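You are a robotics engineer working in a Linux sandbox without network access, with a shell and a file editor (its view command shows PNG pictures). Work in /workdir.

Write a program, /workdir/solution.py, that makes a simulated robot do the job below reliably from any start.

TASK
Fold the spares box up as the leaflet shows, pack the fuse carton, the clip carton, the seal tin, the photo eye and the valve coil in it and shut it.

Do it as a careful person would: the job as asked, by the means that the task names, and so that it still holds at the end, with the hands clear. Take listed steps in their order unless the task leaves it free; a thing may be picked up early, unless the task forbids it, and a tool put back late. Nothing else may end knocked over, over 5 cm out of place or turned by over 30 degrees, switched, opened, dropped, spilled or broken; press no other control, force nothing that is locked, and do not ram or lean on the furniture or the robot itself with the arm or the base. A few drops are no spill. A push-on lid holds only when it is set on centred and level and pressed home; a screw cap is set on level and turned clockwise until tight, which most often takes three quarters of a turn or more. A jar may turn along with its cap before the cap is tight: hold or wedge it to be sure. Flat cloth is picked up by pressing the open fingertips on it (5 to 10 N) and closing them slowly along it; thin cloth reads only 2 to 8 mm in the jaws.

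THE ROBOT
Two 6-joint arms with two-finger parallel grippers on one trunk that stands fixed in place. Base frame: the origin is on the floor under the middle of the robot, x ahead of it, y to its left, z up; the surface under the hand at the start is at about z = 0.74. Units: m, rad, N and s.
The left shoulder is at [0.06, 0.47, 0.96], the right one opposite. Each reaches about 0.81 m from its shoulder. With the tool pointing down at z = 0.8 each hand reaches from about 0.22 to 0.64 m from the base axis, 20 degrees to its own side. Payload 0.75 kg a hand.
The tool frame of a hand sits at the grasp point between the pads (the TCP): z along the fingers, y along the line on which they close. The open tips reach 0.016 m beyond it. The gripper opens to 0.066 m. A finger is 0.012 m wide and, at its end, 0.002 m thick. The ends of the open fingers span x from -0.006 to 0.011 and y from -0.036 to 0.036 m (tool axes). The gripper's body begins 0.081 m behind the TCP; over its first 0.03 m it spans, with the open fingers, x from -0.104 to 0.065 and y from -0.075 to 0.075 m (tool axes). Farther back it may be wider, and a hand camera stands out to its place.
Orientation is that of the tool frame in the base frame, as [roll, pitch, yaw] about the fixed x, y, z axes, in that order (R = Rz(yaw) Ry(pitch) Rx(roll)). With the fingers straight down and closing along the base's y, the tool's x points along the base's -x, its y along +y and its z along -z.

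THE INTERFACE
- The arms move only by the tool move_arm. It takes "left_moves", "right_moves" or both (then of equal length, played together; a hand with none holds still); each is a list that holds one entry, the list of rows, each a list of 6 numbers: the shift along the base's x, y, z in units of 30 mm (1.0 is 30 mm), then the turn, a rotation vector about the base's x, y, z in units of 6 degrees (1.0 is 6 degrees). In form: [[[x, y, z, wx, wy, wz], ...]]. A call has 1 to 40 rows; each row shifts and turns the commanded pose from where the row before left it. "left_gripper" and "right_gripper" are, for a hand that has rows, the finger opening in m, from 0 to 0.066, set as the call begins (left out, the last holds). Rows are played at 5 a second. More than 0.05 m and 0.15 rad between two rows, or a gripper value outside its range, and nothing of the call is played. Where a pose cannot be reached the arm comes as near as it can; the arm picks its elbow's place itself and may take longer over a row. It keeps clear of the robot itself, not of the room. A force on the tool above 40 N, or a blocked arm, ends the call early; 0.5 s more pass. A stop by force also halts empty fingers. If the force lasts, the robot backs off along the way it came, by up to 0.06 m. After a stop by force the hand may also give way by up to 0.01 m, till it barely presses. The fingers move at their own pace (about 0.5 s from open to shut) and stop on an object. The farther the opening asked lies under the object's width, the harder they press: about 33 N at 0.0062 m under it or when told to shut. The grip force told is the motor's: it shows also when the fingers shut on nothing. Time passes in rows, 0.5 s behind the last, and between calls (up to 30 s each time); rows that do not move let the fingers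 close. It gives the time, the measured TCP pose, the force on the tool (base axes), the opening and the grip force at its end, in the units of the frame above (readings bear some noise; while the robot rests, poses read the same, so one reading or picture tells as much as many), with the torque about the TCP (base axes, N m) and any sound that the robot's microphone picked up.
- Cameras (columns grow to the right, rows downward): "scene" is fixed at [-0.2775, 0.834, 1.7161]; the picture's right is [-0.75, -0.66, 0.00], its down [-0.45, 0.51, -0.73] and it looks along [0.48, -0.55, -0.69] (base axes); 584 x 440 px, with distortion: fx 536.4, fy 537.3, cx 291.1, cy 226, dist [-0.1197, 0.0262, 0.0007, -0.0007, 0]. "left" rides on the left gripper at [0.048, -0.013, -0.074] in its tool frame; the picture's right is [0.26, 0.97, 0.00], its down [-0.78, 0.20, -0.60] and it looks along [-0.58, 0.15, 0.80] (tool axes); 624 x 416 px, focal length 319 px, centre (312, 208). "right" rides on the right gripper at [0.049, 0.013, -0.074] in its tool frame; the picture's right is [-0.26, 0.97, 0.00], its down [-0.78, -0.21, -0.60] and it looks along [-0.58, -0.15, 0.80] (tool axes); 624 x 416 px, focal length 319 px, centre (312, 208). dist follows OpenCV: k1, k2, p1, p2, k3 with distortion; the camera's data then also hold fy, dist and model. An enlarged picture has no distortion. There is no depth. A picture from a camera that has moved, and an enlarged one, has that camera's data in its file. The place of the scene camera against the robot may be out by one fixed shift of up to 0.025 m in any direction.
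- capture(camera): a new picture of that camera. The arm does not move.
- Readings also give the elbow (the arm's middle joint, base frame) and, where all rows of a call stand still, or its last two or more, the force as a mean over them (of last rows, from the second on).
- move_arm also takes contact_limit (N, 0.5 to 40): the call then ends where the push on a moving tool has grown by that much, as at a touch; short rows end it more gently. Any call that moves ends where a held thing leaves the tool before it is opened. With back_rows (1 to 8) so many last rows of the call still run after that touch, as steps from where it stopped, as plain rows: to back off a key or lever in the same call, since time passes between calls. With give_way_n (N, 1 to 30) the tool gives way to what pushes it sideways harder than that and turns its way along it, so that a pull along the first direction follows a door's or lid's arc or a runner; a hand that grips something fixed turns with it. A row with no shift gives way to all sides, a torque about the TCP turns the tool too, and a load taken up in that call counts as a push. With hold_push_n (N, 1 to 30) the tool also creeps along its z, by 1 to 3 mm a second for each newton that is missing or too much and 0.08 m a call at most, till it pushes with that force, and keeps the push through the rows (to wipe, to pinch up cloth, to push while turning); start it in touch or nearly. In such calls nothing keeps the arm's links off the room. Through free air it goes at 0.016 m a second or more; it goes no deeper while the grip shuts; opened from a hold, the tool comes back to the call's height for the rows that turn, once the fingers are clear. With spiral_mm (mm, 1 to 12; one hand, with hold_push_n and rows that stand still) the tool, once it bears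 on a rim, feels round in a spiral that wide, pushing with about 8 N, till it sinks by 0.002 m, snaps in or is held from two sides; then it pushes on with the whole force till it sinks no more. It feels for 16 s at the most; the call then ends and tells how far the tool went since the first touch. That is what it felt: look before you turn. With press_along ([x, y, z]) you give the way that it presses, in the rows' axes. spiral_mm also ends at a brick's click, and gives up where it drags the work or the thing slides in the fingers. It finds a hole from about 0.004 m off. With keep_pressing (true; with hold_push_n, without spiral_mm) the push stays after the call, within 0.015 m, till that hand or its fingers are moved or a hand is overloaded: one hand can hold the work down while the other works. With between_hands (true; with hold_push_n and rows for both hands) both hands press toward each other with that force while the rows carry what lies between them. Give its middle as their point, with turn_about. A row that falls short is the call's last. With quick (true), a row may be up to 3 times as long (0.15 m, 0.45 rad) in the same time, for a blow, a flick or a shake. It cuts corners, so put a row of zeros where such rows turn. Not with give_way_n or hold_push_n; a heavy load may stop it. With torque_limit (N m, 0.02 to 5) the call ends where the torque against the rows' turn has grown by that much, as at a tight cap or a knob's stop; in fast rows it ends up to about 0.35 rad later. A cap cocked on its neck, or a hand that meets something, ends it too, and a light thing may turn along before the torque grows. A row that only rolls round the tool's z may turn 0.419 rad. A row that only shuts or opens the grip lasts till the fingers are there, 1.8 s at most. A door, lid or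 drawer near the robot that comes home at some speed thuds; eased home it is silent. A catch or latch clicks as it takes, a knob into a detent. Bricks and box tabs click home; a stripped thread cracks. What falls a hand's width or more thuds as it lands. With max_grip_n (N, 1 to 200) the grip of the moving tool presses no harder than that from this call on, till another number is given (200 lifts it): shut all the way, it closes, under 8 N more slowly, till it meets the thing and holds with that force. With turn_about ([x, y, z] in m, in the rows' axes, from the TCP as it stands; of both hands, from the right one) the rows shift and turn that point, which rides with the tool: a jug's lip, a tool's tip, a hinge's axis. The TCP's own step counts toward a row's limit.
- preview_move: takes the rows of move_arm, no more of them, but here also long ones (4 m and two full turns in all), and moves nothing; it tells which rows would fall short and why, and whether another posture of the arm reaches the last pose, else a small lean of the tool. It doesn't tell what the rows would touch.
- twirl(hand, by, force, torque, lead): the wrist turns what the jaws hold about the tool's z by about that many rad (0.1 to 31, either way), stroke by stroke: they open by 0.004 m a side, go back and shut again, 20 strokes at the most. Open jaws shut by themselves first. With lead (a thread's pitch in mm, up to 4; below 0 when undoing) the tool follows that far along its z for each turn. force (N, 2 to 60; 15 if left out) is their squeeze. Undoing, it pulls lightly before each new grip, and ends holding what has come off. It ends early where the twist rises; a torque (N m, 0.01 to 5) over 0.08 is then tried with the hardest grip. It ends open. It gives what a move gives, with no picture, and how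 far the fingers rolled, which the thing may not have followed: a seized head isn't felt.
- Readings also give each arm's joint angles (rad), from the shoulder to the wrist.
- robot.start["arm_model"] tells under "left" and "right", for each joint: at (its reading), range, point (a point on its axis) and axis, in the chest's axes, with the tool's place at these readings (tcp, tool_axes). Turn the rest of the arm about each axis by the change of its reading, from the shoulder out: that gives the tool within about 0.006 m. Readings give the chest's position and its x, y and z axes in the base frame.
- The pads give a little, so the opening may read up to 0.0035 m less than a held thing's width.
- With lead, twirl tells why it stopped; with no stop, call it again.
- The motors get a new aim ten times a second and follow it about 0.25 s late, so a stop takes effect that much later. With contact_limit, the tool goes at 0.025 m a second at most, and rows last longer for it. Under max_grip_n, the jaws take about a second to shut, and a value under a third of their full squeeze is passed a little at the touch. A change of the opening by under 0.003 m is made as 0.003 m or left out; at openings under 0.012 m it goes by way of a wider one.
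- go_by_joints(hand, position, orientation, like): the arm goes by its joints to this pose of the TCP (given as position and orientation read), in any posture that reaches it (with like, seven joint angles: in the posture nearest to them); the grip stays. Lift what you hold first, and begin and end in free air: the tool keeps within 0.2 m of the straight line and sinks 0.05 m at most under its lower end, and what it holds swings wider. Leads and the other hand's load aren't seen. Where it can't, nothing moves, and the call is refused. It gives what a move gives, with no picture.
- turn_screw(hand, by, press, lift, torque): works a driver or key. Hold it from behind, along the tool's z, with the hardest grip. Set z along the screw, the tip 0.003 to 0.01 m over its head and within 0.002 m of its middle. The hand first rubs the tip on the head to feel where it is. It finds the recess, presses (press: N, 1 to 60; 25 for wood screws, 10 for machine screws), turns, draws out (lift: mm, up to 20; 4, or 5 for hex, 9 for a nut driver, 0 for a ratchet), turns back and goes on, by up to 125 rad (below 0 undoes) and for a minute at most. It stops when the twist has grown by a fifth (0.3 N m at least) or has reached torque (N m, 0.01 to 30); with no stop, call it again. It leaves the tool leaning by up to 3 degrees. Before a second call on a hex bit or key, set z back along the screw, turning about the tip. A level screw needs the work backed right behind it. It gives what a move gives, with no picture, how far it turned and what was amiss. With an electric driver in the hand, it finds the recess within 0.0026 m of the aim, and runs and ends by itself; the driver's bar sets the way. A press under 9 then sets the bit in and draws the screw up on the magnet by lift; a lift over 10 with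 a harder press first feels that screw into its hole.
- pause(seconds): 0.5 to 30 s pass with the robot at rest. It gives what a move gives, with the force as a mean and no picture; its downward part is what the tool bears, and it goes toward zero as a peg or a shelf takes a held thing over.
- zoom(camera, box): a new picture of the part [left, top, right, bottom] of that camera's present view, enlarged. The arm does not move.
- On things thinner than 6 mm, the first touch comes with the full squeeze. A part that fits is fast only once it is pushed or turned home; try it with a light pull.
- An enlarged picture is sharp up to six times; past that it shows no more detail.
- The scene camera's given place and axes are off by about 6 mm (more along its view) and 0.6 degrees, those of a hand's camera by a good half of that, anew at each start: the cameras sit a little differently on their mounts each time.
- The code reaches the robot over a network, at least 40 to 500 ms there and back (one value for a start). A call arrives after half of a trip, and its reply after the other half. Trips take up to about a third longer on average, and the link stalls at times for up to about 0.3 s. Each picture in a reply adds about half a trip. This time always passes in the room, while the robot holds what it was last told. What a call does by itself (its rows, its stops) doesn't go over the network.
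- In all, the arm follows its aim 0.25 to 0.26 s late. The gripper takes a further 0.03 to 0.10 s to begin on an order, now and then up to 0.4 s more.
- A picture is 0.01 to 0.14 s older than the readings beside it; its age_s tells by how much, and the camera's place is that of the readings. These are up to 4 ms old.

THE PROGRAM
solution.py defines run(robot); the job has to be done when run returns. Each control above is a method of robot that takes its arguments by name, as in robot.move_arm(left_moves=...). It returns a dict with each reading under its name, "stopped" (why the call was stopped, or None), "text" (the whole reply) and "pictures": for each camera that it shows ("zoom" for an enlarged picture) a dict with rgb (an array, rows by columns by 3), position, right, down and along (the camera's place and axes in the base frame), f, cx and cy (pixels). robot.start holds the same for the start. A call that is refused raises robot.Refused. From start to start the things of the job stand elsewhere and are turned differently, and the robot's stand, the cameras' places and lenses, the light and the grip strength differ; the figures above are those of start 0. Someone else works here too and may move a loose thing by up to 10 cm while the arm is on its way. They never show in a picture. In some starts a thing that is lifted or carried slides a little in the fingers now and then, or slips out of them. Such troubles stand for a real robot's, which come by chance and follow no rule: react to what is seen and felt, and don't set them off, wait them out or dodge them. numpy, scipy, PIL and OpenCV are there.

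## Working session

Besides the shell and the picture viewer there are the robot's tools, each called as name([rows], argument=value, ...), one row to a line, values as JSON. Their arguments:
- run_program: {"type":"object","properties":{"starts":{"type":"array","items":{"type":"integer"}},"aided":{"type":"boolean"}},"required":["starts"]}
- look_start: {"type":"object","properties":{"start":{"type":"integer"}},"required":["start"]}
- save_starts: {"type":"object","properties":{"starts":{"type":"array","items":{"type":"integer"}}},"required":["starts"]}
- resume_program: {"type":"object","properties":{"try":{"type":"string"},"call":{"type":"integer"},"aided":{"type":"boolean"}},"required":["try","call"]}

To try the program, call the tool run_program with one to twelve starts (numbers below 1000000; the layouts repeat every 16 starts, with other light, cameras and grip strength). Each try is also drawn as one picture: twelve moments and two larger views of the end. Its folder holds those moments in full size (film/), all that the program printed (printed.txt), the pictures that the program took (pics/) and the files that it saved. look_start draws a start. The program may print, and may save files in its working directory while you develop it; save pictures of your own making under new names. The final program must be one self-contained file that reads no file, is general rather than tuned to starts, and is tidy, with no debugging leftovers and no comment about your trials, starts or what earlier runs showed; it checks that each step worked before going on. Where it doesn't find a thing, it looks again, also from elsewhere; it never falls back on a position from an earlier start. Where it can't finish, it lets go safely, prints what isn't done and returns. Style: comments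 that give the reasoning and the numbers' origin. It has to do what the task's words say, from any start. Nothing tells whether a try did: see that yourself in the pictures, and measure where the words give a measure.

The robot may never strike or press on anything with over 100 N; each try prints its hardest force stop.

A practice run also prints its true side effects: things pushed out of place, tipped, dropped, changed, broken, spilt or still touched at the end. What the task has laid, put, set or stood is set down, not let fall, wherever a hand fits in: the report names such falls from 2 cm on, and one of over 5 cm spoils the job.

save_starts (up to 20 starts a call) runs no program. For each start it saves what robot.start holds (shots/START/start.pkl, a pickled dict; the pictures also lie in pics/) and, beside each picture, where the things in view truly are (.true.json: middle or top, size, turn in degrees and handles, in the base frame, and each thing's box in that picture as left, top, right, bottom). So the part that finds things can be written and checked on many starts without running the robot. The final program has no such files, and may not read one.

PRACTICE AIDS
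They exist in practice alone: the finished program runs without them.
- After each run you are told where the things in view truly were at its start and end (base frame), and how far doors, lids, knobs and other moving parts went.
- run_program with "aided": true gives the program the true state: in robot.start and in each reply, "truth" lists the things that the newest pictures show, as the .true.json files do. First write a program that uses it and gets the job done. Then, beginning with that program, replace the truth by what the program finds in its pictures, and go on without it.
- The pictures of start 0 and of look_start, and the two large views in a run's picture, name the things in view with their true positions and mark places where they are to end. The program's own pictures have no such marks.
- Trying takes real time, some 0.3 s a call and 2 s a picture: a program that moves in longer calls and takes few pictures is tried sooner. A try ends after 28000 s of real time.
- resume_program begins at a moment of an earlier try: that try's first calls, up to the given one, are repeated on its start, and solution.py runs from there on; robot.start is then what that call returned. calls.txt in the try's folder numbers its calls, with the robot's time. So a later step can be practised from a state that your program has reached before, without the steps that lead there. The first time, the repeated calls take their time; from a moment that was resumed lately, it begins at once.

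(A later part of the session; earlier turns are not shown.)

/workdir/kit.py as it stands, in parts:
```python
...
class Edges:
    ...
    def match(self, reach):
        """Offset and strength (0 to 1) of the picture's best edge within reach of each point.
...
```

```bash
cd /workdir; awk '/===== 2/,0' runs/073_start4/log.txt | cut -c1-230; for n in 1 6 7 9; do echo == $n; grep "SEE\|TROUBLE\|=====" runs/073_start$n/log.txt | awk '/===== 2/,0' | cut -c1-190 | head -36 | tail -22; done
```

```text
===== 2 fold up the far side
167 307s park:1098>travel:1087 | l [76,-385,247,48,-326,247] e3.2 w66/0 F[4,-1,0]   
168 315s park:1098>travel:1087 | r [-262,338,246,-289,398,246] e2.5 w66/0 F[4,0,0]   
169 319s press:1189>travel:1087 | l [-1,-29,14] e2.1 w0/16 F[-5,4,1]   
170 320s square:1248>press:1193 | l [1,-30,3] e1.1 w0/17 F[-4,5,15]   
171 324s press:1189>travel:1087 | r [1,198,14] e3.0 w0/19 F[-5,-4,0]   
172 326s square:1248>press:1193 | r [-3,203,3] e4.4 w0/19 F[-2,-2,28]   
173 328s square:1250>drag:1215 | l [-10,-33,4] e1.6 w0/17 F[7,-4,7] | r [-36,202,3] e5.3 w0/18 F[9,4,11] B=(399,45,741,-159,0)  
174 330s square:1250>drag:1215 | l [-21,-33,4] e0.7 w0/16 F[6,-4,6] | r [-72,198,3] e7.3 w0/19 F[9,4,10] B=(386,39,741,-164,0)  
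175 332s square:1250>drag:1215 | l [-31,-35,3] e2.4 w0/17 F[4,-3,6] | r [-108,189,3] e6.8 w0/19 F[10,2,12] B=(374,36,741,-169,0)  
176 333s square:1250>drag:1215 | l [-38,-35,3] e3.2 w0/17 F[4,-1,6] | r [-136,180,3] e6.2 w0/19 F[10,1,10] B=(363,33,741,-173,0)  
177 334s square:1250>drag:1215 | l [-38,-35,3] e2.8 w0/17 F[4,0,4] | r [-137,179,3] e4.6 w0/19 F[9,0,13] B=(363,33,742,-173,0)  
178 336s square:1252>withdraw:1095 | l [6,-112,104] e3.5 w0/17 F[5,-5,-3] | r [6,245,103] e2.7 w0/19 F[3,3,-3] B=(362,33,742,-174,0)  
179 337s views:1132>travel:1084 | l [0,-166,103] e2.2 w0/17 F[5,-4,-1]   
180 342s views:1132>travel:1087 | l [37,-145,220,-29,-146,226] e0.7 w66/0 F[-5,3,-2]   
  SEE 182 ok [360.9  35.  186.4] err [-1.2  0.3 -0.4] 
183 348s press:1189>travel:1087 | r [-12,43,15] e2.3 w0/19 F[-2,-4,2]   
184 350s set_up:1281>press:1193 | r [-11,46,3] e1.9 w0/19 F[-4,-6,25] B=(362,34,741,-174,0)  
185 352s views:1132>travel:1087 | l [48,-150,219,-17,-158,226] e2.2 w66/0 F[-4,3,-1] B=(363,34,741,-174,0)  
  SEE 187 ok [361.8  36.2 186.4] err [-0.6  0.5  0.1] 
188 356s pinch:1352>travel:1087 | l [154,-53,10,88,-53,12] e2.4 w66/0 F[-9,5,2]   
189 357s fold_flat:1437>pinch:1353 | l [157,-56,9,91,-56,12] e1.8 w66/0 F[-3,3,1]   
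190 358s fold_flat:1437>pinch:1353 | l [155,-57,8,89,-56,11] e1.5 w66/0 F[-8,7,2]   
191 358s fold_flat:1437>pinch:1353 | l [155,-55,7,89,-55,11] e1.2 w66/0 F[8,-6,-2]   
192 360s fold_flat:1437>pinch:1356 | l [154,-55,0,88,-56,3] e1.5 w66/0 F[-2,1,9]   
193 362s fold_flat:1437>pinch:1358 | l [150,-56,0,84,-56,3] e2.4 w66/0 F[14,-7,1]   
194 363s fold_flat:1437>pinch:1359 | l [150,-56,0,84,-57,3] e2.6 w66/0 F[9,-4,15]   
195 368s fold_flat:1437>pinch:1360 | l [149,-57,0,83,-57,2] e2.1 w66/9 F[10,-2,15] B=(363,35,741,-174,0)  
196 369s fold_flat:1437>pinch:1370 | l [149,-56,4,83,-56,3] e1.6 w66/12 F[13,-6,20] fs=4  
197 370s fold_flat:1437>pinch:1370 | l [149,-57,8,83,-57,3] e2.4 w65/11 F[13,-7,20] fs=9  
198 372s fold_flat:1437>pinch:1370 | l [148,-56,13,84,-56,4] e2.0 w65/14 F[12,-7,20] fs=13  
199 373s fold_flat:1437>pinch:1370 | l [147,-57,16,83,-57,3] e2.1 w65/13 F[14,-7,19] fs=18  
200 376s fold_flat:1437>pinch:1375 pause   
201 377s fold_flat:1437>pinch:1370 | l [145,-57,21,84,-57,4] e1.9 w64/14 F[12,-6,21] fs=23 B=(362,35,741,-174,0)  
202 378s fold_flat:1437>pinch:1370 | l [143,-57,24,83,-57,4] e1.8 w64/13 F[12,-6,20] fs=27 B=(362,35,741,-173,0)  
203 382s fold_flat:1437>pinch:1375 pause   
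204 383s fold_flat:1437>pinch:1370 | l [141,-57,27,88,-58,4] e3.7 w58/11 F[14,-6,15] fs=29  
205 385s fold_flat:1437>pinch:1370 | l [138,-61,24,96,-61,4] e9.2 w46/0 F[6,-6,1] fs=11 B=(361,35,742,-173,0)  
206 386s fold_flat:1437>pinch:1377 | l [155,-56,54,115,-54,31] e32.4 w46/0 F[0,0,-4]   
207 388s fold_flat:1437>pinch:1380 | l [180,-54,51,114,-52,47] e44.8 w66/0 F[-8,6,0]   
208 392s views:1132>travel:1087 | l [46,-149,223,-19,-157,229] e3.6 w66/0 F[-4,4,-1]   
  SEE 210 ok [360.5  36.9 187.4] err [-0.2  0.7 -0.2] far side 10(11)
211 397s sweep:1402>travel:1087 | l [157,-51,7,92,-50,15] e6.9 w66/0 F[-7,6,2] B=(361,35,741,-173,0)  
212 398s fold_flat:1437>sweep:1403 | l [152,-56,1,87,-56,10] e2.7 w66/0 F[11,-8,-2]   
213 399s fold_flat:1437>sweep:1403 | l [151,-56,1,86,-56,10] e2.1 w66/0 F[9,-7,-3]   
214 400s fold_flat:1437>sweep:1403 | l [147,-54,2,82,-54,11] e3.2 w66/0 F[10,-7,-4]   
215 400s fold_flat:1437>sweep:1403 | l [150,-56,1,84,-56,10] e2.1 w66/0 F[6,-4,-4]   
216 406s fold_flat:1437>sweep:1408 | l [55,-54,20,-10,-54,29] e4.3 w66/0 F[2,-1,3] fs=23 B=(293,-9,742,-156,0)  
217 413s fold_flat:1437>sweep:1409 pause fs=22 B=(292,-9,742,-156,0)  
218 415s fold_flat:1437>sweep:1410 | l [116,-55,44,51,-55,53] e5.1 w66/0 F[-8,6,1]   
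219 418s views:1132>travel:1087 | l [48,-148,223,-17,-157,230] e4.4 w66/0 F[-4,5,-2]   
  SEE 221 NONE [360.5  36.9 187.4] err [ 68.6  44.2 -17.3] far side 92(22) far front ear -15(0) far back ear -15(0)
  SEE 221 NONE [324.    4.  197.4] err [32.1 11.3 -7.3] far side 92(22) far front ear -15(0) far back ear -15(0)
222 428s views:1132>travel:1087 | l [-4,-160,223,-63,-131,229] e5.2 w66/0 F[-4,4,0] B=(292,-9,741,-156,0)  
  SEE 224 NONE [360.5  36.9 187.4] err [ 68.6  44.2 -17.3] far side 92(22) far front ear -15(0) far back ear -15(0)
  SEE 224 NONE [328.  -20.  197.4] err [ 36.1 -12.7  -7.3] far side 92(22) far front ear -15(0) far back ear -15(0)
225 438s views:1132>travel:1087 | l [85,-106,223,36,-150,230] e4.9 w66/0 F[-6,4,-1]   
  SEE 227 NONE [360.5  36.9 187.4] err [ 68.6  44.2 -17.3] far side 92(22) far front ear -15(0) far back ear -15(0)
  SEE 227 NONE [312.  -12.  192.4] err [ 20.1  -4.7 -12.3] far side 92(22) far front ear -15(0) far back ear -15(0)
228 450s views:1132>travel:1087 | l [-56,-144,218,-88,-86,224] e1.7 w66/0 F[-3,4,0]   
  SEE 230 NONE [360.5  36.9 187.4] err [ 68.6  44.2 -17.3] far side 92(22) far front ear -15(0) far back ear -15(0)
  SEE 230 NONE [316.   -4.  207.4] err [24.1  3.3  2.7] far side 92(22) far front ear -15(0) far back ear -15(0)
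231 462s views:1132>travel:1087 | l [88,-53,222,73,-117,228] e4.3 w66/0 F[-7,6,-2]   
  SEE 233 NONE [360.5  36.9 187.4] err [ 68.3  44.2 -17.4] far side 92(22) far front ear -15(0) far back ear -15(0)
  SEE 233 NONE [328.    8.  207.4] err [35.8 15.3  2.6] far side 92(22) far front ear -15(0) far back ear -15(0)
  TROUBLE ('the box is not to be made out',) ['fold_flat:1437', 'until:1305', 'step:1433', 'see:1148']
234 470s let_go:1111>relax:478 | r [-6,37,21] e18.8 w0/0 F[1,1,-4] B=(292,-9,742,-156,0)  
235 472s fold_flat:1437>let_go:1114 | r [-19,30,79] e29.2 w0/0 F[3,6,-3] nbe=1  
236 474s let_go:1115>withdraw:1095 | l [103,-120,215,82,-182,226] e2.2 w66/0 F[9,-6,1] | r [-34,120,112] e9.4 w0/0 F[2,4,-3]   
237 477s views:1132>travel:1087 | l [47,-149,221,-18,-157,227] e2.0 w66/0 F[-4,4,-2]   
  SEE 239 NONE [360.5  36.9 187.4] err [ 68.3  44.2 -17.4] far side 92(22) far front ear -15(0) far back ear -15(0)
  SEE 239 NONE [324.   -4.  197.4] err [31.8  3.3 -7.4] far side 92(22) far front ear -15(0) far back ear -15(0)
240 482s views:1132>travel:1087 | l [-6,-162,218,-64,-133,225] e0.9 w66/0 F[-4,4,-2]   
  SEE 242 NONE [360.5  36.9 187.4] err [ 68.3  44.2 -17.4] far side 92(22) far front ear -15(0) far back ear -15(0)
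  SEE 242 NONE [320.    4.  202.4] err [27.8 11.3 -2.4] far side 92(22) far front ear -15(0) far back ear -15(0)
243 488s views:1132>travel:1087 | l [83,-110,220,35,-154,227] e1.7 w66/0 F[-6,4,-2]   
  SEE 245 NONE [360.5  36.9 187.4] err [ 68.3  44.2 -17.4] far side 92(22) far front ear -15(0) far back ear -15(0)
  SEE 245 NONE [316.   -4.  197.4] err [23.8  3.3 -7.4] far side 92(22) far front ear -15(0) far back ear -15(0)
246 496s views:1132>travel:1087 | l [-57,-141,218,-89,-84,225] e2.1 w66/0 F[-4,5,-2]   
  SEE 248 NONE [360.5  36.9 187.4] err [ 68.3  44.2 -17.4] far side 92(22) far front ear -15(0) far back ear -15(0)
  SEE 248 NONE [312.    0.  202.4] err [19.8  7.3 -2.4] far side 92(22) far front ear -15(0) far back ear -15(0)
249 504s views:1132>travel:1087 | l [87,-54,220,72,-118,227] e4.7 w66/0 F[-7,7,-1]   
  SEE 251 NONE [360.5  36.9 187.4] err [ 68.3  44.2 -17.4] far side 92(22) far front ear -15(0) far back ear -15(0)
  SEE 251 NONE [312.   -4.  202.4] err [19.8  3.3 -2.4] far side 92(22) far front ear -15(0) far back ear -15(0)
  TROUBLE ('the box is not to be made out',) ['fold_flat:1437', 'until:1309', '<lambda>:1315', 'see:1148']
252 508s let_go:1111>relax:478 | r [-35,121,115] e0.5 w0/0 F[0,1,-2]   
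253 510s let_go:1114 | r [-56,130,150] e2.4 w0/0 F[3,4,-2]   
254 511s let_go:1115>withdraw:1095 | l [105,-122,214,83,-184,226] e3.2 w66/0 F[8,-7,0] | r [-64,205,151] e3.7 w0/0 F[2,4,-2]   
255 520s park:1098>travel:1087 | l [8,-399,247,-1,-334,247] e2.9 w66/0 F[4,-1,2]   
256 521s park:1098>travel:1084 | r [-71,241,148] e1.2 w0/0 F[2,4,-1]   
257 525s park:1098>travel:1087 | r [-96,396,243,-104,462,244] e1.3 w66/0 F[-4,-1,-3]   
258 536s  pause   
== 1
  SEE 275 ok [423.8 -39.4  -5.2] err [ 0.3  0.7 -0.3] near side 81(81) near front ear -1(-1) near back ear -1(-1)
  SEE 283 ok [407.  -37.8  -4.8] err [ 0.4  0.6 -0.2] 
  SEE 291 ok [408.6 -36.6  -4.4] err [-0.2 -0.  -0. ] near side 94(94) near front ear -38(-39) near back ear -39(-39)
===== 4 turn in the near back ear
  SEE 302 ok [364.4  28.4  -6.8] err [ 0.1 -1.   0. ] 
  SEE 309 ok [350.   30.9  -7.8] err [-0.2 -1.  -0.2] 
  SEE 312 ok [350.6  30.8  -7.8] err [ 0.3 -1.1 -0.2] near side 94(94) near back ear -40(-39)
  TROUBLE ('the left arm cannot reach that far',) ['fold_ear:1512', 'until:1305', 'step:1504', 'follow:318']
  SEE 325 ok [348.5  29.2  -8. ] err [-0.3 -0.9 -0.3] near side 94(94) near back ear -40(-39)
  SEE 331 ok [349.4  29.   -8. ] err [ 0.6 -1.2 -0.2] 
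  SEE 334 ok [349.2  29.1  -8. ] err [-0.1 -1.1 -0.4] near side 94(94) near back ear -40(-39)
  TROUBLE ('the left arm cannot reach that far',) ['fold_ear:1512', 'until:1305', 'step:1504', 'follow:318']
  SEE 348 ok [348.5  29.6  -8. ] err [-0.8 -0.8 -0.2] near side 94(93) near back ear -40(-39)
  SEE 354 ok [349.3  29.8  -8. ] err [-0.5 -1.1 -0.2] 
  SEE 357 ok [349.5  30.   -8. ] err [-0.3 -0.9 -0.2] near side 94(93) near back ear -40(-39)
  TROUBLE ('the left arm cannot reach that far',) ['fold_ear:1512', 'until:1305', 'step:1504', 'follow:318']
  SEE 369 ok [349.5  29.8  -8. ] err [-0.2 -2.1 -0.2] near side 94(93) near back ear -40(-40)
  SEE 374 ok [350.1  30.6  -7.9] err [ 0.3 -1.3 -0.1] 
  SEE 377 ok [350.4  30.4  -8. ] err [ 0.7 -1.6 -0.2] near side 94(93) near back ear -40(-40)
  TROUBLE ('the left arm cannot reach that far',) ['fold_ear:1512', 'until:1305', 'step:1504', 'follow:318']
  SEE 390 ok [350.1  31.1  -7.9] err [ 0.3 -0.8 -0.1] near side 93(93) near back ear -40(-40)
  TROUBLE ('the left arm cannot reach that far',) ['fold_ear:1512', 'until:1311']
== 6
  SEE 281 ok [358.2  31.5  -9.1] err [-0.  -1.  -0.1] near side 91(90) near back ear -29(-29)
  SEE 294 ok [357.3  30.7  -9.2] err [-0.4 -1.  -0.2] near side 89(89) near back ear 85(90)
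===== 5 turn in the far back ear
  SEE 297 ok [357.9  30.6  -9.1] err [ 0.2 -1.1 -0.1] near back ear 85(90) far side 88(86) far back ear -12(-12)
  SEE 311 ok [358.6  30.   -9.5] err [ 0.4 -1.  -0.3] near back ear 85(90) far side 89(87) far back ear 88(90)
===== 6 turn in the near front ear
  SEE 328 ok [358.3 -40.   -3. ] err [ 0.3 -2.3  0.2] near back ear 86(90)
  SEE 335 ok [364.8 -50.6  -3.2] err [ 1.1 -1.1 -0.1] near back ear 86(90)
  SEE 338 ok [363.9 -50.6  -3.2] err [ 0.2 -0.6  0. ] near side 90(89) near front ear -29(-29) near back ear 87(90)
  TROUBLE ('the right arm cannot reach that far',) ['fold_ear:1512', 'until:1305', 'step:1504', 'follow:318']
  SEE 350 ok [364.5 -51.6  -3. ] err [ 0.3 -1.1 -0.2] near side 90(89) near front ear -29(-29)
  SEE 357 ok [364.7 -51.7  -3. ] err [-0.  -0.2 -0. ] 
  SEE 360 ok [365.4 -52.1  -3.1] err [ 0.7 -0.6 -0.1] near side 90(89) near front ear -28(-29)
  TROUBLE ('the right arm cannot reach that far',) ['fold_ear:1512', 'until:1305', 'step:1504', 'follow:318']
  SEE 372 ok [364.7 -52.   -2.9] err [-0.6 -0.5 -0.1] near side 90(89) near front ear -28(-29)
  SEE 377 ok [365.  -52.4  -2.9] err [-0.2 -0.7 -0.2] 
  SEE 380 ok [366.2 -52.5  -2.9] err [ 1.  -0.3 -0.3] near side 90(89) near front ear -28(-29)
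  TROUBLE ('the right arm cannot reach that far',) ['fold_ear:1512', 'until:1305', 'step:1504', 'follow:318']
  SEE 392 ok [364.7 -52.8  -2.7] err [-0.6 -0.6 -0. ] near side 89(88) near front ear -28(-28)
  SEE 398 ok [367.7 -53.5  -2.8] err [ 1.5 -0.2 -0.1] 
  SEE 401 ok [367.5 -54.   -2.8] err [ 1.3 -0.2 -0.1] near side 89(88) near front ear -28(-28)
  TROUBLE ('the right arm cannot reach that far',) ['fold_ear:1512', 'until:1305', 'step:1504', 'follow:318']
== 7
  SEE 304 ok [356.6  26.  -13.9] err [ 0.5 -1.   0. ] 
  SEE 321 ok [352.5  30.4  -7.5] err [ 0.2 -0.1 -0. ] 
  SEE 328 ok [351.6  29.4  -7.4] err [-0.8 -0.9 -0.2] 
  SEE 331 ok [351.4  29.8  -7.4] err [-0.9 -0.4 -0.1] near side 88(88) near back ear -21(-21)
  SEE 343 ok [352.6  30.9  -7.5] err [-0.  -0.9  0. ] near side 87(87) near back ear 85(89)
===== 5 turn in the far back ear
  SEE 346 ok [353.1  30.1  -7.6] err [ 0.5 -1.6  0. ] near back ear 85(89) far side 86(85) far back ear -8(-8)
  SEE 360 ok [352.4  30.4  -7.8] err [-0.5 -1.8 -0. ] near back ear 85(89) far side 87(86) far back ear 87(90)
===== 6 turn in the near front ear
  SEE 370 ok [376.1 -52.4  -8.4] err [ 1.5 -0.1 -0.2] near back ear 85(89)
  SEE 373 ok [374.9 -52.8  -8.3] err [ 0.3 -0.5 -0.1] near side 89(87) near front ear -21(-21) near back ear 86(89)
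  TROUBLE ('the right arm cannot reach that far',) ['fold_ear:1512', 'until:1305', 'step:1504', 'follow:318']
  SEE 385 ok [374.4 -52.3  -8.3] err [-0.5 -0.  -0.1] near side 89(88) near front ear -20(-20)
  SEE 390 ok [375.7 -53.1  -8.3] err [ 0.4 -0.   0.1] 
  SEE 393 ok [376.2 -53.2  -8.3] err [0.3 0.3 0.3] near side 89(88) near front ear -20(-20)
  TROUBLE ('the right arm cannot reach that far',) ['fold_ear:1512', 'until:1305', 'step:1504', 'follow:318']
  SEE 405 ok [375.8 -53.8  -7.8] err [-0.1 -0.1  0.1] near side 89(88) near front ear -21(-20)
  SEE 411 ok [376.9 -53.8  -7.8] err [ 0.8 -0.  -0.1] 
  SEE 414 ok [375.5 -53.7  -7.7] err [-0.8  0.1  0.2] near side 89(88) near front ear -21(-20)
  TROUBLE ('the right arm cannot reach that far',) ['fold_ear:1512', 'until:1305', 'step:1504', 'follow:318']
  SEE 426 ok [376.8 -54.5  -7.8] err [ 0.4  0.3 -0.1] near side 89(88) near front ear -21(-20)
  SEE 432 ok [376.1 -54.9  -7.8] err [-0.2  0.2  0.1] 
== 9
===== 5 turn in the far back ear
  SEE 284 ok [350.3  29.9  -9.9] err [ 0.7 -0.7  0. ] near back ear 85(88) far side 88(87) far back ear -13(-12)
  SEE 295 ok [349.4  29.1 -10. ] err [-0.2 -1.4 -0.1] near back ear 85(88) far side 89(88) far back ear 87(90)
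===== 6 turn in the near front ear
  SEE 314 ok [359.8 -44.5  -3.2] err [ 1.2 -0.5 -0.1] 
  SEE 319 ok [359.4 -45.6  -3.2] err [ 0.3 -1.1  0. ] 
  SEE 322 ok [359.2 -45.   -3.2] err [ 0.1 -0.6  0.1] near side 90(88) near front ear -23(-23)
  TROUBLE ('the right arm cannot reach that far',) ['fold_ear:1512', 'until:1305', 'step:1504', 'follow:318']
  SEE 334 ok [360.6 -45.6  -3.2] err [ 1.4 -1.1 -0. ] near side 89(88) near front ear -22(-22)
  SEE 340 ok [359.6 -45.6  -3.1] err [ 0.5 -0.4 -0.1] 
  SEE 343 ok [360.9 -45.8  -3.3] err [ 1.2 -0.6 -0.3] near side 89(88) near front ear -23(-22)
  TROUBLE ('the right arm cannot reach that far',) ['fold_ear:1512', 'until:1305', 'step:1504', 'follow:318']
  SEE 358 ok [361.3 -46.3  -3.1] err [ 1.7 -0.6 -0.2] near side 90(89) near front ear -23(-23)
  SEE 366 ok [361.1 -46.7  -3.1] err [ 0.9 -0.5 -0. ] 
  SEE 369 ok [361.3 -47.3  -3.1] err [ 1.2 -0.8  0.2] near side 90(89) near front ear -22(-23)
  TROUBLE ('the right arm cannot reach that far',) ['fold_ear:1512', 'until:1305', 'step:1504', 'follow:318']
  SEE 381 ok [360.9 -48.   -3.4] err [ 0.3 -0.6 -0. ] near side 90(89) near front ear -21(-21)
  SEE 387 ok [361.7 -47.4  -3.4] err [1. 0. 0.] 
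  SEE 390 ok [360.9 -47.6  -3.2] err [ 0.2 -0.2  0.2] near side 90(89) near front ear -22(-21)
  TROUBLE ('the right arm cannot reach that far',) ['fold_ear:1512', 'until:1305', 'step:1504', 'follow:318']
  SEE 403 ok [359.9 -48.4  -3.3] err [-0.3 -1.  -0.1] near side 90(89) near front ear -21(-21)
  TROUBLE ('the right arm cannot reach that far',) ['fold_ear:1512', 'until:1311']
```

```bash
cd /workdir && ls runs/073_start4 | head -20; sed -n 204,210p runs/073_start4/calls.txt | cut -c1-420; grep -l STOP runs/073*/log.txt; grep -h STOP runs/073*/log.txt | cut -c1-250
```

```text
1.ckpt
2.ckpt
c182.ckpt
c187.ckpt
c210.ckpt
calls.txt
data
film
film.png
log.txt
pics
printed.txt
solution.py
204 383.3 s move_arm
205 384.9 s move_arm
206 386.0 s move_arm
207 388.0 s move_arm
208 391.5 s move_arm
209 392.7 s pause
210 392.9 s capture
runs/073_start10/log.txt
runs/073_start11/log.txt
runs/073_start3/log.txt
401 878s roll_front:1647>roll_through:1638 | r [2,-60,23,2,-83,26] e5.2 w23/10 F[2,3,4] iw=60 B=(374,-16,741,-2,0)  STOP stopped in row 2 (right hand): the held thing left the tool; the comma
564 1235s square:1248>press:1193 | r [-4,-36,2] e7.4 w0/0 F[-2,-2,0] B=(385,-72,741,6,0)  STOP stopped in row 5 (right hand): the force on the tool passed its limit 
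363 860s fold_front:1685>pinch:1377 | r [2,-132,13,2,-171,39] e2.5 w46/0 F[0,0,0] wt=0 iw=12 B=(384,-24,742,-8,0)  STOP stopped in row 2 (right hand): the held thing left the tool; the comma
413 985s roll_front:1647>roll_through:1638 | r [2,-53,24,2,-83,28] e3.4 w31/2 F[2,3,0] wt=97 iw=48 ffe=91 B=(382,-22,742,-8,0)  STOP stopped in row 3 (right hand): the held thing left the tool; the comma
416 989s roll_front:1647>roll_through:1638 | r [4,-59,25,4,-81,28] e8.1 w22/10 F[5,5,4] wt=97 iw=60 B=(384,-19,741,-7,0)  STOP stopped in row 2 (right hand): the held thing left the tool; the comma
462 912s roll_front:1647>roll_through:1638 | r [1,-53,22,1,-83,25] e1.3 w30/4 F[3,3,3] wt=97 iw=52 nfe=90 ffe=92 B=(376,-17,741,-2,0)  STOP stopped in row 3 (right hand): the held thing left the tool; the comma
487 945s roll_front:1647>roll_through:1638 | r [0,-59,23,0,-81,27] e5.6 w22/21 F[-3,-5,2] fw=90 wt=89 iw=71 nfe=92 fs=90 ffe=92 B=(379,-14,742,-1,0)  STOP stopped in row 2 (right hand): the held thing left the tool; the comma
```

```bash
cd /workdir && cat > solution.py <<'E'
def run(robot):
    s=robot.start
    print(s['stopped']); print(s['text'][:1500]); print([k for k in s])
E
sed -n 1,3p runs/073_start4/calls.txt
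```

```text
1 2.3 s move_arm
2 3.5 s pause
3 3.6 s capture
```

resume_program(try="073_start4", call=205)

```text
start 4: the program ran to its end; ended at 385 s after 0 calls; force stops 0; side effects: kit carton is still touched; kit carton left side is still touched; picture: runs/074_start4/film.png
truly, at the start (base frame, m): spares box middle [0.411, 0.049, 0.741], turned -155.0 degrees; fuse carton middle [0.3, -0.329, 0.75], turned -172.0 degrees; spares box inside top [0.412, 0.048, 0.743], turned -155.0 degrees; clip carton middle [0.599, 0.202, 0.75], turned -163.0 degrees; seal tin middle [0.333, -0.481, 0.749], turned 68.0 degrees; photo eye middle [0.373, -0.324, 0.75], turned 76.0 degrees; valve coil middle [0.391, 0.302, 0.751], turned -29.0 degrees; spares box right lid wing middle [0.399, -0.193, 0.741], turned to 0.0 degrees (shut 90.0, open 0.0); spares box lid flap middle [0.541, -0.232, 0.741], turned to 0.0 degrees (shut 90.0, open 0.0); spares box lid middle [0.5, -0.142, 0.741], turned to 0.0 degrees (shut 90.0, open 0.0); spares box right back ear middle [0.345, -0.1, 0.741], turned to 0.0 degrees (shut 90.0, open 0.0); spares box right front ear middle [0.254, 0.095, 0.741], turned to -0.0 degrees (shut 90.0, open 0.0); spares box back wall middle [0.457, -0.049, 0.741], turned to -0.0 degrees (shut 90.0, open 0.0); spares box right side middle [0.299, -0.002, 0.741], turned to 0.0 degrees (shut 90.0, open 0.0); spares box front wall middle [0.366, 0.148, 0.741], turned to -0.0 degrees (shut 90.0, open 0.0); spares box wall top middle [0.353, 0.175, 0.741], turned to -0.0 degrees (shut 90.0, open 0.0)
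truly, at the end (base frame, m): spares box middle [0.361, 0.035, 0.742], turned -173.0 degrees; fuse carton middle [0.4, -0.431, 0.75], turned -150.0 degrees; spares box inside top [0.361, 0.033, 0.743], turned -173.0 degrees; clip carton middle [0.487, 0.369, 0.75], turned 180.0 degrees; seal tin middle [0.333, -0.481, 0.749], turned 68.0 degrees; photo eye middle [0.488, -0.43, 0.75], turned 30.0 degrees; valve coil middle [0.409, 0.368, 0.751], turned -2.0 degrees; spares box left front ear middle [0.469, 0.157, 0.747], turned to 0.0 degrees (shut 90.0, open 0.0); spares box left side middle [0.483, 0.05, 0.747], turned to 11.2 degrees (shut 90.0, open 0.0); spares box back wall middle [0.375, -0.073, 0.742], turned to 0.0 degrees (shut 90.0, open 0.0); spares box right side middle [0.239, 0.019, 0.742], turned to 0.0 degrees (shut 90.0, open 0.0); spares box front wall middle [0.347, 0.142, 0.742], turned to 0.1 degrees (shut 90.0, open 0.0); spares box right back ear middle [0.252, -0.088, 0.742], turned to 0.0 degrees (shut 90.0, open 0.0); spares box wall top middle [0.344, 0.172, 0.742], turned to -0.0 degrees (shut 90.0, open 0.0); spares box left back ear middle [0.496, -0.057, 0.747], turned to 0.0 degrees (shut 90.0, open 0.0); spares box inner wall middle [0.34, 0.201, 0.742], turned to -0.0 degrees (shut 90.0, open 0.0)
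truly, parts that move: spares box right lid wing turns from 90 (shut) to 0 (open) degrees: 0 at the start, 0 to 0.1 on the way, 0.1 at the end; spares box lid flap turns from 90 (shut) to 0 (open) degrees: 0 at the start, 0 to 0 on the way, 0 at the end; spares box lid turns from 90 (shut) to 0 (open) degrees: 0 at the start, 0 to 0 on the way, -0 at the end; spares box right back ear turns from 90 (shut) to 0 (open) degrees: 0 at the start, 0 to 0 on the way, 0 at the end; spares box right front ear turns from 90 (shut) to 0 (open) degrees: -0 at the start, -0 to -0 on the way, 0 at the end; spares box back wall turns from 90 (shut) to 0 (open) degrees: -0 at the start, -0 to -0 on the way, 0 at the end; spares box right side turns from 90 (shut) to 0 (open) degrees: 0 at the start, 0 to 0 on the way, 0 at the end; spares box front wall turns from 90 (shut) to 0 (open) degrees: -0 at the start, -0 to 0.1 on the way, 0.1 at the end
None
clock: 384.9
left_position: [0.4651, 0.1107, 0.7661]
left_orientation: [2.719, 0.024, 1.737]
left_force: [5.0, -5.6, 0.3]
left_torque: [0.14, 0.14, 0.1]
left_gripper_width: 0.0459
left_grip_force: 0.1
left_joint angles: [0.85, 0.778, 0.0, 1.45, -0.529, 0.733, -0.183]
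left_elbow: [0.2272, 0.28, 1.1322]
right_position: [0.3557, -0.0215, 0.7609]
right_orientation: [2.729, 0.367, 2.749]
right_force: [2.3, 2.4, 0.4]
right_torque: [-0.07, 0.02, -0.06]
right_gripper_width: 0.0
right_grip_force: 0.1
right_joint angles: [1.098, 0.712, 0.0, 1.665, -0.803, 0.422, 2.096]
right_elbow: [0.1699, -0.2551, 1.1481]
left joints allow a turn about the tool's z of: [2.793, -3.142]
chest position: [-0.0002, 0.0, 0.9601]
chest axes: [[1.0, 0.0, 0.0001], [0.0, 1.0, 0.0], [-0.0001, 0.0, 1.0]]
['stopped', 'text', 'clock', 'left_position', 'left_orientation', 'left_force', 'left_torque', 'left_gripper_width', 'left_grip_force', 'left_joint angles', 'left_elbow', 'right_position', 'right_orientation', 'right_force', 'right_torque', 'right_gripper_width', 'right_grip_force', 'right_joint angles', 'right_elbow', "left joints allow a turn about the tool's z of", 'chest position', 'chest axes', 'pictures', 'arm_model']
```

```bash
cd /workdir && grep -h -A1 STOP runs/073_start{3,11}/log.txt | cut -c1-150; echo; for r in runs/070_start* runs/073_start*; do grep -H "pinch:" $r/log.txt | awk -F' e' '{split($2,a," "); if (a[1]+0>12) print}' | cut -c1-170; done | head -30; echo; for r in runs/073_start*; do grep -H -A1 "pinch:1370.*/0 F" $r/log.txt | cut -c6-150; done | head -50
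```

```text
462 912s roll_front:1647>roll_through:1638 | r [1,-53,22,1,-83,25] e1.3 w30/4 F[3,3,3] wt=97 iw=52 nfe=90 ffe=92 B=(376,-17,741,-2,0)  STOP stopped in
463 913s roll_front:1647>roll_through:1638 | l [1,53,4] e3.0 w0/19 F[-1,1,7] B=(377,-17,741,-2,0)  
--
487 945s roll_front:1647>roll_through:1638 | r [0,-59,23,0,-81,27] e5.6 w22/21 F[-3,-5,2] fw=90 wt=89 iw=71 nfe=92 fs=90 ffe=92 B=(379,-14,742,-1,0)  
488 946s roll_front:1647>roll_through:1638 | l [3,54,4] e5.1 w0/19 F[0,2,6] wt=84 iw=79  
--
363 860s fold_front:1685>pinch:1377 | r [2,-132,13,2,-171,39] e2.5 w46/0 F[0,0,0] wt=0 iw=12 B=(384,-24,742,-8,0)  STOP stopped in row 2 (right hand):
364 862s fold_front:1685>pinch:1377 | l [18,39,4] e1.2 w0/24 F[5,-1,8] B=(384,-24,741,-8,0)  
--
413 985s roll_front:1647>roll_through:1638 | r [2,-53,24,2,-83,28] e3.4 w31/2 F[2,3,0] wt=97 iw=48 ffe=91 B=(382,-22,742,-8,0)  STOP stopped in row 3 
414 986s roll_front:1647>roll_through:1638 | l [18,38,5] e3.1 w0/25 F[0,2,7] wt=98 iw=50 ffe=90 B=(382,-21,741,-7,0)  
--
416 989s roll_front:1647>roll_through:1638 | r [4,-59,25,4,-81,28] e8.1 w22/10 F[5,5,4] wt=97 iw=60 B=(384,-19,741,-7,0)  STOP stopped in row 2 (right
417 990s roll_front:1647>roll_through:1638 | l [18,37,4] e3.3 w0/24 F[-2,3,10]   

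runs/070_start10/log.txt:605 1316s fold_flat:1409>pinch:1350 | l [118,266,24,81,265,7] e12.7 w40/2 F[6,2,-4] fw=37 B=(375,-58,742,6,0)  
runs/070_start12/log.txt:616 1322s fold_flat:1409>pinch:1343 | l [110,263,15,74,263,3] e15.3 w38/0 F[8,-2,14]   
runs/070_start12/log.txt:637 1356s fold_flat:1409>pinch:1343 | l [122,266,17,82,265,4] e12.3 w42/11 F[16,-4,16] fw=28 B=(373,-52,742,3,0)  
runs/070_start12/log.txt:639 1361s fold_flat:1409>pinch:1343 | l [120,266,19,81,265,3] e12.3 w42/11 F[15,-4,17] fw=32 B=(373,-52,742,4,0)  
runs/070_start12/log.txt:640 1362s fold_flat:1409>pinch:1343 | l [118,267,22,80,266,4] e13.2 w42/11 F[17,-3,16] fw=35  
runs/070_start12/log.txt:642 1366s fold_flat:1409>pinch:1350 | l [115,264,26,79,264,9] e12.3 w39/0 F[1,0,-4] fw=19 B=(374,-51,742,4,0)  
runs/070_start15/log.txt:600 1158s fold_flat:1409>pinch:1350 | l [111,256,16,75,257,5] e12.1 w38/0 F[1,1,-4]   
runs/070_start3/log.txt:323 495s fold_flat:1409>pinch:1343 | l [-24,15,4] e130.9 w0/0 F[-1,9,7] B=(360,-44,741,-7,0)  
runs/070_start3/log.txt:961 1707s fold_flat:1409>pinch:1343 | l [124,266,17,85,265,4] e12.1 w41/7 F[18,-4,10] fw=26 B=(411,-51,742,10,0)  
runs/070_start3/log.txt:963 1711s fold_flat:1409>pinch:1343 | l [122,268,19,84,266,5] e13.7 w41/7 F[18,-4,10] fw=29 B=(411,-50,742,10,0)  
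runs/070_start3/log.txt:964 1712s fold_flat:1409>pinch:1343 | l [121,268,21,83,267,5] e13.9 w41/7 F[18,-4,12] fw=33 B=(412,-50,742,10,0)  
runs/070_start5/log.txt:696 1455s fold_flat:1409>pinch:1343 | l [115,263,11,77,262,2] e13.1 w39/0 F[4,1,14] fw=5 B=(374,-59,742,0,0)  
runs/070_start5/log.txt:716 1491s fold_flat:1409>pinch:1343 | l [124,266,16,82,265,3] e12.7 w44/10 F[15,-2,12] fw=28 B=(380,-57,742,4,0)  
runs/070_start5/log.txt:718 1495s fold_flat:1409>pinch:1343 | l [122,268,18,82,267,2] e14.3 w43/10 F[17,-5,15] fw=30 B=(381,-56,742,4,0)  
runs/070_start5/log.txt:719 1496s fold_flat:1409>pinch:1343 | l [121,268,21,82,267,3] e14.5 w43/10 F[17,-5,15] fw=33 B=(381,-56,742,5,0)  
runs/070_start5/log.txt:721 1501s fold_flat:1409>pinch:1350 | l [115,265,23,80,265,8] e13.4 w38/0 F[0,0,-3] fw=15 B=(382,-55,742,5,0)  
runs/070_start6/log.txt:597 1212s fold_flat:1409>pinch:1343 | l [122,267,21,84,266,4] e13.8 w42/11 F[16,-6,14] fw=27 B=(365,-60,742,-1,0)  
runs/073_start4/log.txt:206 386s fold_flat:1437>pinch:1377 | l [155,-56,54,115,-54,31] e32.4 w46/0 F[0,0,-4]   
runs/073_start4/log.txt:207 388s fold_flat:1437>pinch:1380 | l [180,-54,51,114,-52,47] e44.8 w66/0 F[-8,6,0]   

073_start1/log.txt:262 442s fold_flat:1437>pinch:1370 | r [-129,-55,21,-88,-55,4] e4.5 w44/0 F[-3,2,21] ns=8  
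073_start1/log.txt-263 443s fold_flat:1437>pinch:1377 | r [-133,-53,26,-90,-53,8] e2.6 w46/0 F[0,1,-3] B=(410,-44,741,-10,0)  
073_start10/log.txt:136 266s fold_flat:1437>pinch:1370 | r [84,-56,2,126,-56,17] e9.0 w44/0 F[4,0,18] fs=7 B=(362,-31,741,-6,0)  
073_start10/log.txt-137 267s fold_flat:1437>pinch:1377 | r [87,-57,5,131,-56,20] e6.0 w46/0 F[1,2,-3]   
073_start11/log.txt:157 338s fold_flat:1437>pinch:1370 | r [86,-58,4,134,-59,27] e3.9 w53/0 F[9,5,16] fs=13 B=(358,-51,741,-9,0)  
073_start11/log.txt-158 341s fold_flat:1437>pinch:1375 pause   
073_start3/log.txt:216 377s fold_flat:1437>pinch:1370 | r [83,-54,3,124,-54,20] e8.9 w44/0 F[3,0,17] fs=10  
073_start3/log.txt-217 378s fold_flat:1437>pinch:1377 | r [85,-59,5,128,-58,22] e8.2 w46/0 F[-2,-1,-3]   

073_start3/log.txt:573 1121s fold_flat:1437>pinch:1370 | l [120,261,13,86,260,3] e8.6 w35/0 F[11,-2,12] fw=4 B=(377,-54,742,3,0)  
073_start3/log.txt-574 1122s fold_flat:1437>pinch:1377 | l [117,257,17,81,257,6] e7.4 w37/0 F[3,-2,-4]   
073_start4/log.txt:205 385s fold_flat:1437>pinch:1370 | l [138,-61,24,96,-61,4] e9.2 w46/0 F[6,-6,1] fs=11 B=(361,35,742,-173,0)  
073_start4/log.txt-206 386s fold_flat:1437>pinch:1377 | l [155,-56,54,115,-54,31] e32.4 w46/0 F[0,0,-4]   
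073_start6/log.txt:186 325s fold_flat:1437>pinch:1370 | r [85,-57,4,132,-57,19] e5.2 w50/0 F[5,2,16] fs=7 B=(341,-40,741,2,0)  
073_start6/log.txt-187 326s fold_flat:1437>pinch:1377 | r [87,-57,7,130,-57,21] e5.6 w46/0 F[0,0,-5]   
073_start7/log.txt:192 319s fold_flat:1437>pinch:1370 | r [83,-56,3,128,-56,12] e8.6 w46/0 F[1,-1,28] fs=0 B=(352,-39,741,2,0)  
073_start7/log.txt-193 320s fold_flat:1437>pinch:1377 | r [87,-54,7,131,-54,16] e5.3 w46/0 F[0,2,-3]   

073_start7/log.txt:212 353s fold_flat:1437>pinch:1370 | r [86,-55,3,127,-55,17] e7.3 w44/0 F[8,3,22] fs=6 B=(350,-39,741,0,0)  
073_start7/log.txt-213 354s fold_flat:1437>pinch:1377 | r [84,-55,5,128,-55,20] e7.6 w46/0 F[1,1,-4]   
073_start9/log.txt:181 335s fold_flat:1437>pinch:1370 | r [86,-55,4,127,-55,24] e5.6 w46/0 F[7,4,18] fs=12 B=(364,-34,741,-4,0)  
073_start9/log.txt-182 337s fold_flat:1437>pinch:1377 | r [84,-58,5,124,-58,24] e9.2 w45/0 F[0,2,-3]   
```

```bash
cd /workdir && python - <<'E'
import re
for r,ns in (('073_start3',[(361,367),(412,419)]),('073_start11',[(461,466),(486,491)]),('073_start10',[(400,404),(562,568)])):
    for l in open(f'runs/{r}/log.txt'):
        m=re.match(r'(\d+) ',l)
        if m and any(a<=int(m[1])<=b for a,b in ns): print(l.rstrip()[:170])
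    print()
E
grep -h "set_up:1281>press\|set_up:.*bear_down" runs/073_start{3,11,10}/log.txt | cut -c1-110 | head -40; grep -h STOP runs/0[3-6]*/printed.txt | head -2; grep -rh "left the tool" runs/0[34]*/printed.txt | head -2
```

```text
361 701s fold_ear:1512 | r [-75,-38,29] e1.0 w2/15 F[-2,-6,0] ns=87 nfe=151 B=(367,-52,742,-2,0)
362 709s fold_ear:1512 pause ns=88
363 711s fold_ear:1512 | r [-51,-78,29] e1.0 w2/15 F[3,4,-3] nfe=91
364 713s fold_ear:1512 | r [-51,-68,65,-52,-89,65] e1.0 w20/0 F[-1,0,-4] nfe=90 B=(367,-53,742,-2,0)
365 714s views:1132>travel:1084 | r [-47,-130,106,-49,-150,105] e3.3 w20/0 F[4,5,-2]
366 718s views:1132>travel:1087 | r [-29,-169,225,37,-165,218] e3.0 w66/0 F[-4,-3,-2]
412 806s fold_front:1685>pinch:1370 | r [1,-136,4,1,-182,32] e6.9 w53/13 F[-6,-13,27] wt=10 iw=27
413 808s fold_front:1685>pinch:1377 | r [0,-131,12,0,-171,36] e1.7 w46/0 F[1,2,-4] wt=0 iw=8 B=(376,-19,741,-2,0)
414 810s fold_front:1685>pinch:1380 | r [2,-125,18,2,-191,19] e2.3 w66/0 F[5,5,-3]
415 815s views:1132>travel:1087 | r [-28,-216,228,37,-213,221] e3.6 w66/0 F[-5,-3,-2] B=(375,-19,741,-2,0)
418 824s push_front:1577>travel:1087 | r [-1,-166,35,-1,-205,5] e3.9 w50/0 F[-4,-1,3]
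419 825s raise_front:1591>push_front:1578 | r [2,-165,38,2,-204,7] e2.0 w50/0 F[0,0,-4]

461 1080s park:1098>travel:1087 | l [-147,445,244,-133,381,245] e1.3 w66/0 F[4,-2,1]
462 1081s park:1098>travel:1084 | r [11,-21,104] e0.9 w0/26 F[4,4,-5]
463 1086s park:1098>travel:1087 | r [17,-339,247,30,-404,247] e4.6 w66/0 F[1,1,-3] fw=0
464 1090s press:1189>travel:1087 | r [-2,-26,15] e4.3 w0/26 F[-3,-5,1] fw=90
465 1092s square:1248>press:1190 | r [1,-33,12] e4.5 w0/25 F[4,5,-4]
466 1093s square:1248>press:1190 | r [0,-30,15] e0.5 w0/26 F[2,2,-4]
486 1137s set_up:1281>press:1190 | r [14,164,12] e3.0 w0/26 F[-6,-7,2]
487 1139s set_up:1281>press:1193 | r [14,163,3] e2.1 w0/26 F[-5,-8,23] B=(375,-66,742,-7,0)
488 1141s slide:1229>drag:1215 | r [7,159,4] e10.7 w0/26 F[10,7,10] B=(368,-69,741,-7,0)
489 1142s slide:1229>drag:1215 | r [5,159,3] e9.6 w0/26 F[6,0,10] B=(368,-70,742,-7,0)
490 1143s slide:1229>drag:1215 | r [-8,166,3] e6.2 w0/26 F[2,-4,9] B=(360,-62,742,-5,0)
491 1144s slide:1229>drag:1215 | r [-11,167,3] e8.7 w0/26 F[-1,-4,6] B=(359,-62,742,-5,0)

400 877s roll_front:1647>roll_through:1638 | r [1,-52,22,1,-83,26] e1.6 w31/2 F[-4,-6,5] wt=98 iw=48 nfe=91 B=(373,-16,741,-2,0)
401 878s roll_front:1647>roll_through:1638 | r [2,-60,23,2,-83,26] e5.2 w23/10 F[2,3,4] iw=60 B=(374,-16,741,-2,0)  STOP stopped in row 2 (right hand): the held thing lef
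402 879s roll_front:1647>roll_through:1638 | l [1,53,3] e6.9 w0/21 F[-1,2,6]
403 880s roll_front:1647>roll_through:1638 | r [3,-59,24,3,-82,28] e6.9 w23/10 F[-6,-8,1] wt=97 B=(374,-16,742,-2,1)
404 882s roll_front:1648>lock_tabs:1620 | r [4,-62,26,4,-81,27] e1.5 w18/25 F[4,4,-2] wt=85 iw=78 bw=1 nfe=90 fs=89 ffe=90 B=(376,-15,742,-1,1)
562 1233s square:1248>press:1190 | r [1,-33,13] e3.2 w0/23 F[-2,0,-3]
563 1234s square:1248>press:1190 | r [-1,-28,15] e2.1 w0/24 F[5,6,-4]
564 1235s square:1248>press:1193 | r [-4,-36,2] e7.4 w0/0 F[-2,-2,0] B=(385,-72,741,6,0)  STOP stopped in row 5 (right hand): the force on the tool passed its limit
565 1236s square:1248>press:1193 | l [-23,506,247,-30,441,248] e4.4 w66/0 F[1,-1,-2]
566 1238s press:1197>bear_down:1201 | r [-5,-37,2] e0.9 w0/0 F[2,2,28]
567 1242s press:1189>travel:1087 | l [2,199,17] e3.3 w0/23 F[-4,3,1] fw=98
568 1242s square:1248>press:1190 | l [1,199,17] e2.7 w0/23 F[-2,2,1]

193 339s set_up:1281>press:1193 | l [-11,64,3] e2.6 w0/18 F[-5,7,26] B=(372,32,741,-3,0)  
196 343s set_up:1289>bear_down:1201 | l [-9,-4,4] e0.9 w0/18 F[1,4,23]   
245 450s set_up:1281>press:1193 | l [8,63,4] e2.4 w0/18 F[-7,9,26] B=(365,-35,741,-5,0)  
249 454s set_up:1289>bear_down:1201 | l [58,65,4] e0.8 w0/18 F[-3,1,21] B=(413,-38,741,-6,0)  
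287 535s set_up:1281>press:1193 | r [23,-98,3] e4.0 w0/19 F[0,0,26] B=(413,-35,742,-5,0)  
291 540s set_up:1289>bear_down:1201 | r [-40,-32,3] e0.8 w0/19 F[1,2,20]   
297 549s set_up:1289>bear_down:1201 | r [11,-107,3] e0.8 w0/18 F[4,6,11] B=(354,30,742,-9,0)  
349 675s set_up:1281>press:1193 | l [0,97,3] e2.4 w0/19 F[-6,9,26] B=(360,-42,741,-3,0)  
351 678s set_up:1289>bear_down:1201 | l [6,87,4] e0.2 w0/19 F[-4,6,24]   
385 765s set_up:1281>press:1193 | l [-1,52,4] e2.5 w0/19 F[-6,9,25] B=(366,-52,741,-2,0)  
389 770s set_up:1289>bear_down:1201 | l [7,87,4] e0.8 w0/19 F[3,-5,9]   
390 770s set_up:1289>bear_down:1201 | l [7,87,4] e0.8 w0/19 F[3,-5,15]   
506 981s set_up:1281>press:1193 | r [-24,164,3] e2.0 w0/16 F[1,-1,23]   
512 987s set_up:1289>bear_down:1201 | r [-11,114,3] e3.6 w0/17 F[4,5,13] B=(398,-56,742,2,0)  
550 1088s set_up:1281>press:1193 | r [-13,176,4] e3.1 w0/17 F[-5,-9,23] B=(398,-59,742,-1,0)  
555 1093s set_up:1289>bear_down:1201 | r [-42,177,4] e2.0 w0/17 F[-1,2,15] B=(375,-57,742,1,0)  
582 1133s set_up:1289>bear_down:1201 | r [6,164,3] e3.6 w0/16 F[2,3,12] B=(394,-62,742,2,0)  
623 1213s set_up:1281>press:1193 | r [21,159,3] e1.6 w0/16 F[-2,-4,21]   
683 1337s set_up:1281>press:1190 | l [1,0,13] e1.9 w0/17 F[-3,4,1]   
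684 1338s set_up:1281>press:1193 | l [0,3,4] e2.5 w0/17 F[-5,7,26] B=(385,-8,741,3,0)  
686 1341s set_up:1289>bear_down:1201 | l [-8,10,4] e0.4 w0/18 F[3,-2,12] ns=89 B=(378,-1,741,3,0)  
130 284s set_up:1281>press:1190 | l [-7,48,15] e3.9 w0/25 F[1,-4,-4]   
131 286s set_up:1281>press:1190 | l [-12,44,14] e2.0 w0/26 F[3,-7,-2]   
132 288s set_up:1281>press:1193 | l [-10,48,5] e2.6 w0/26 F[-6,13,24]   
136 294s set_up:1289>bear_down:1201 | l [-6,127,4] e0.6 w0/26 F[2,-4,10] B=(360,-52,741,-8,0)  
175 386s set_up:1289>bear_down:1201 | l [-3,64,4] e0.6 w0/26 F[0,-4,11] B=(366,-44,741,-10,0)  
206 467s set_up:1281>press:1193 | l [11,64,4] e1.8 w0/26 F[-5,6,23] B=(394,-42,741,-6,0)  
208 470s set_up:1289>bear_down:1201 | l [18,59,5] e1.6 w0/26 F[-6,5,22] B=(401,-46,741,-6,0)  
243 562s set_up:1281>press:1190 | r [24,-97,12] e3.4 w0/24 F[3,3,-4]   
244 563s set_up:1281>press:1190 | r [25,-95,15] e0.6 w0/25 F[6,5,-3]   
245 565s set_up:1281>press:1193 | r [24,-97,3] e2.0 w0/24 F[-5,-6,22] B=(402,-41,742,-6,0)  
249 572s set_up:1289>bear_down:1201 | r [-42,-28,2] e1.5 w0/24 F[-1,0,16] B=(352,32,742,-9,0)  
291 688s set_up:1281>press:1190 | l [0,96,13] e2.0 w0/25 F[4,-4,-4]   
292 690s set_up:1281>press:1193 | l [-3,98,4] e4.6 w0/25 F[-4,2,22] B=(352,29,741,-9,0)  
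295 695s set_up:1289>bear_down:1201 | l [28,10,4] e0.4 w0/25 F[0,1,16]   
332 802s set_up:1281>press:1190 | l [15,34,17] e2.1 w0/25 F[0,-1,2]   
333 804s set_up:1281>press:1193 | l [15,36,4] e1.0 w0/25 F[-4,7,22] B=(368,-55,741,-9,0)  
339 812s set_up:1289>bear_down:1201 | l [28,73,4] e0.9 w0/25 F[3,-4,16]   
450 1058s set_up:1281>press:1190 | r [-2,161,11] e6.2 w0/26 F[6,8,-4]   
451 1059s set_up:1281>press:1190 | r [-5,164,11] e4.1 w0/26 F[0,1,-4]   
STOPPED stopped in row 2 (right hand): the held thing left the tool; the commanded pose is now the measured one
STOPPED stopped in row 2 (right hand): the force on the tool passed its limit at 51 N (the readings are from after the stop); the commanded pose is now the measured one
STOPPED stopped in row 2 (right hand): the held thing left the tool; the commanded pose is now the measured one
STOPPED stopped in row 2 (right hand): the held thing left the tool; the commanded pose is now the measured one
```

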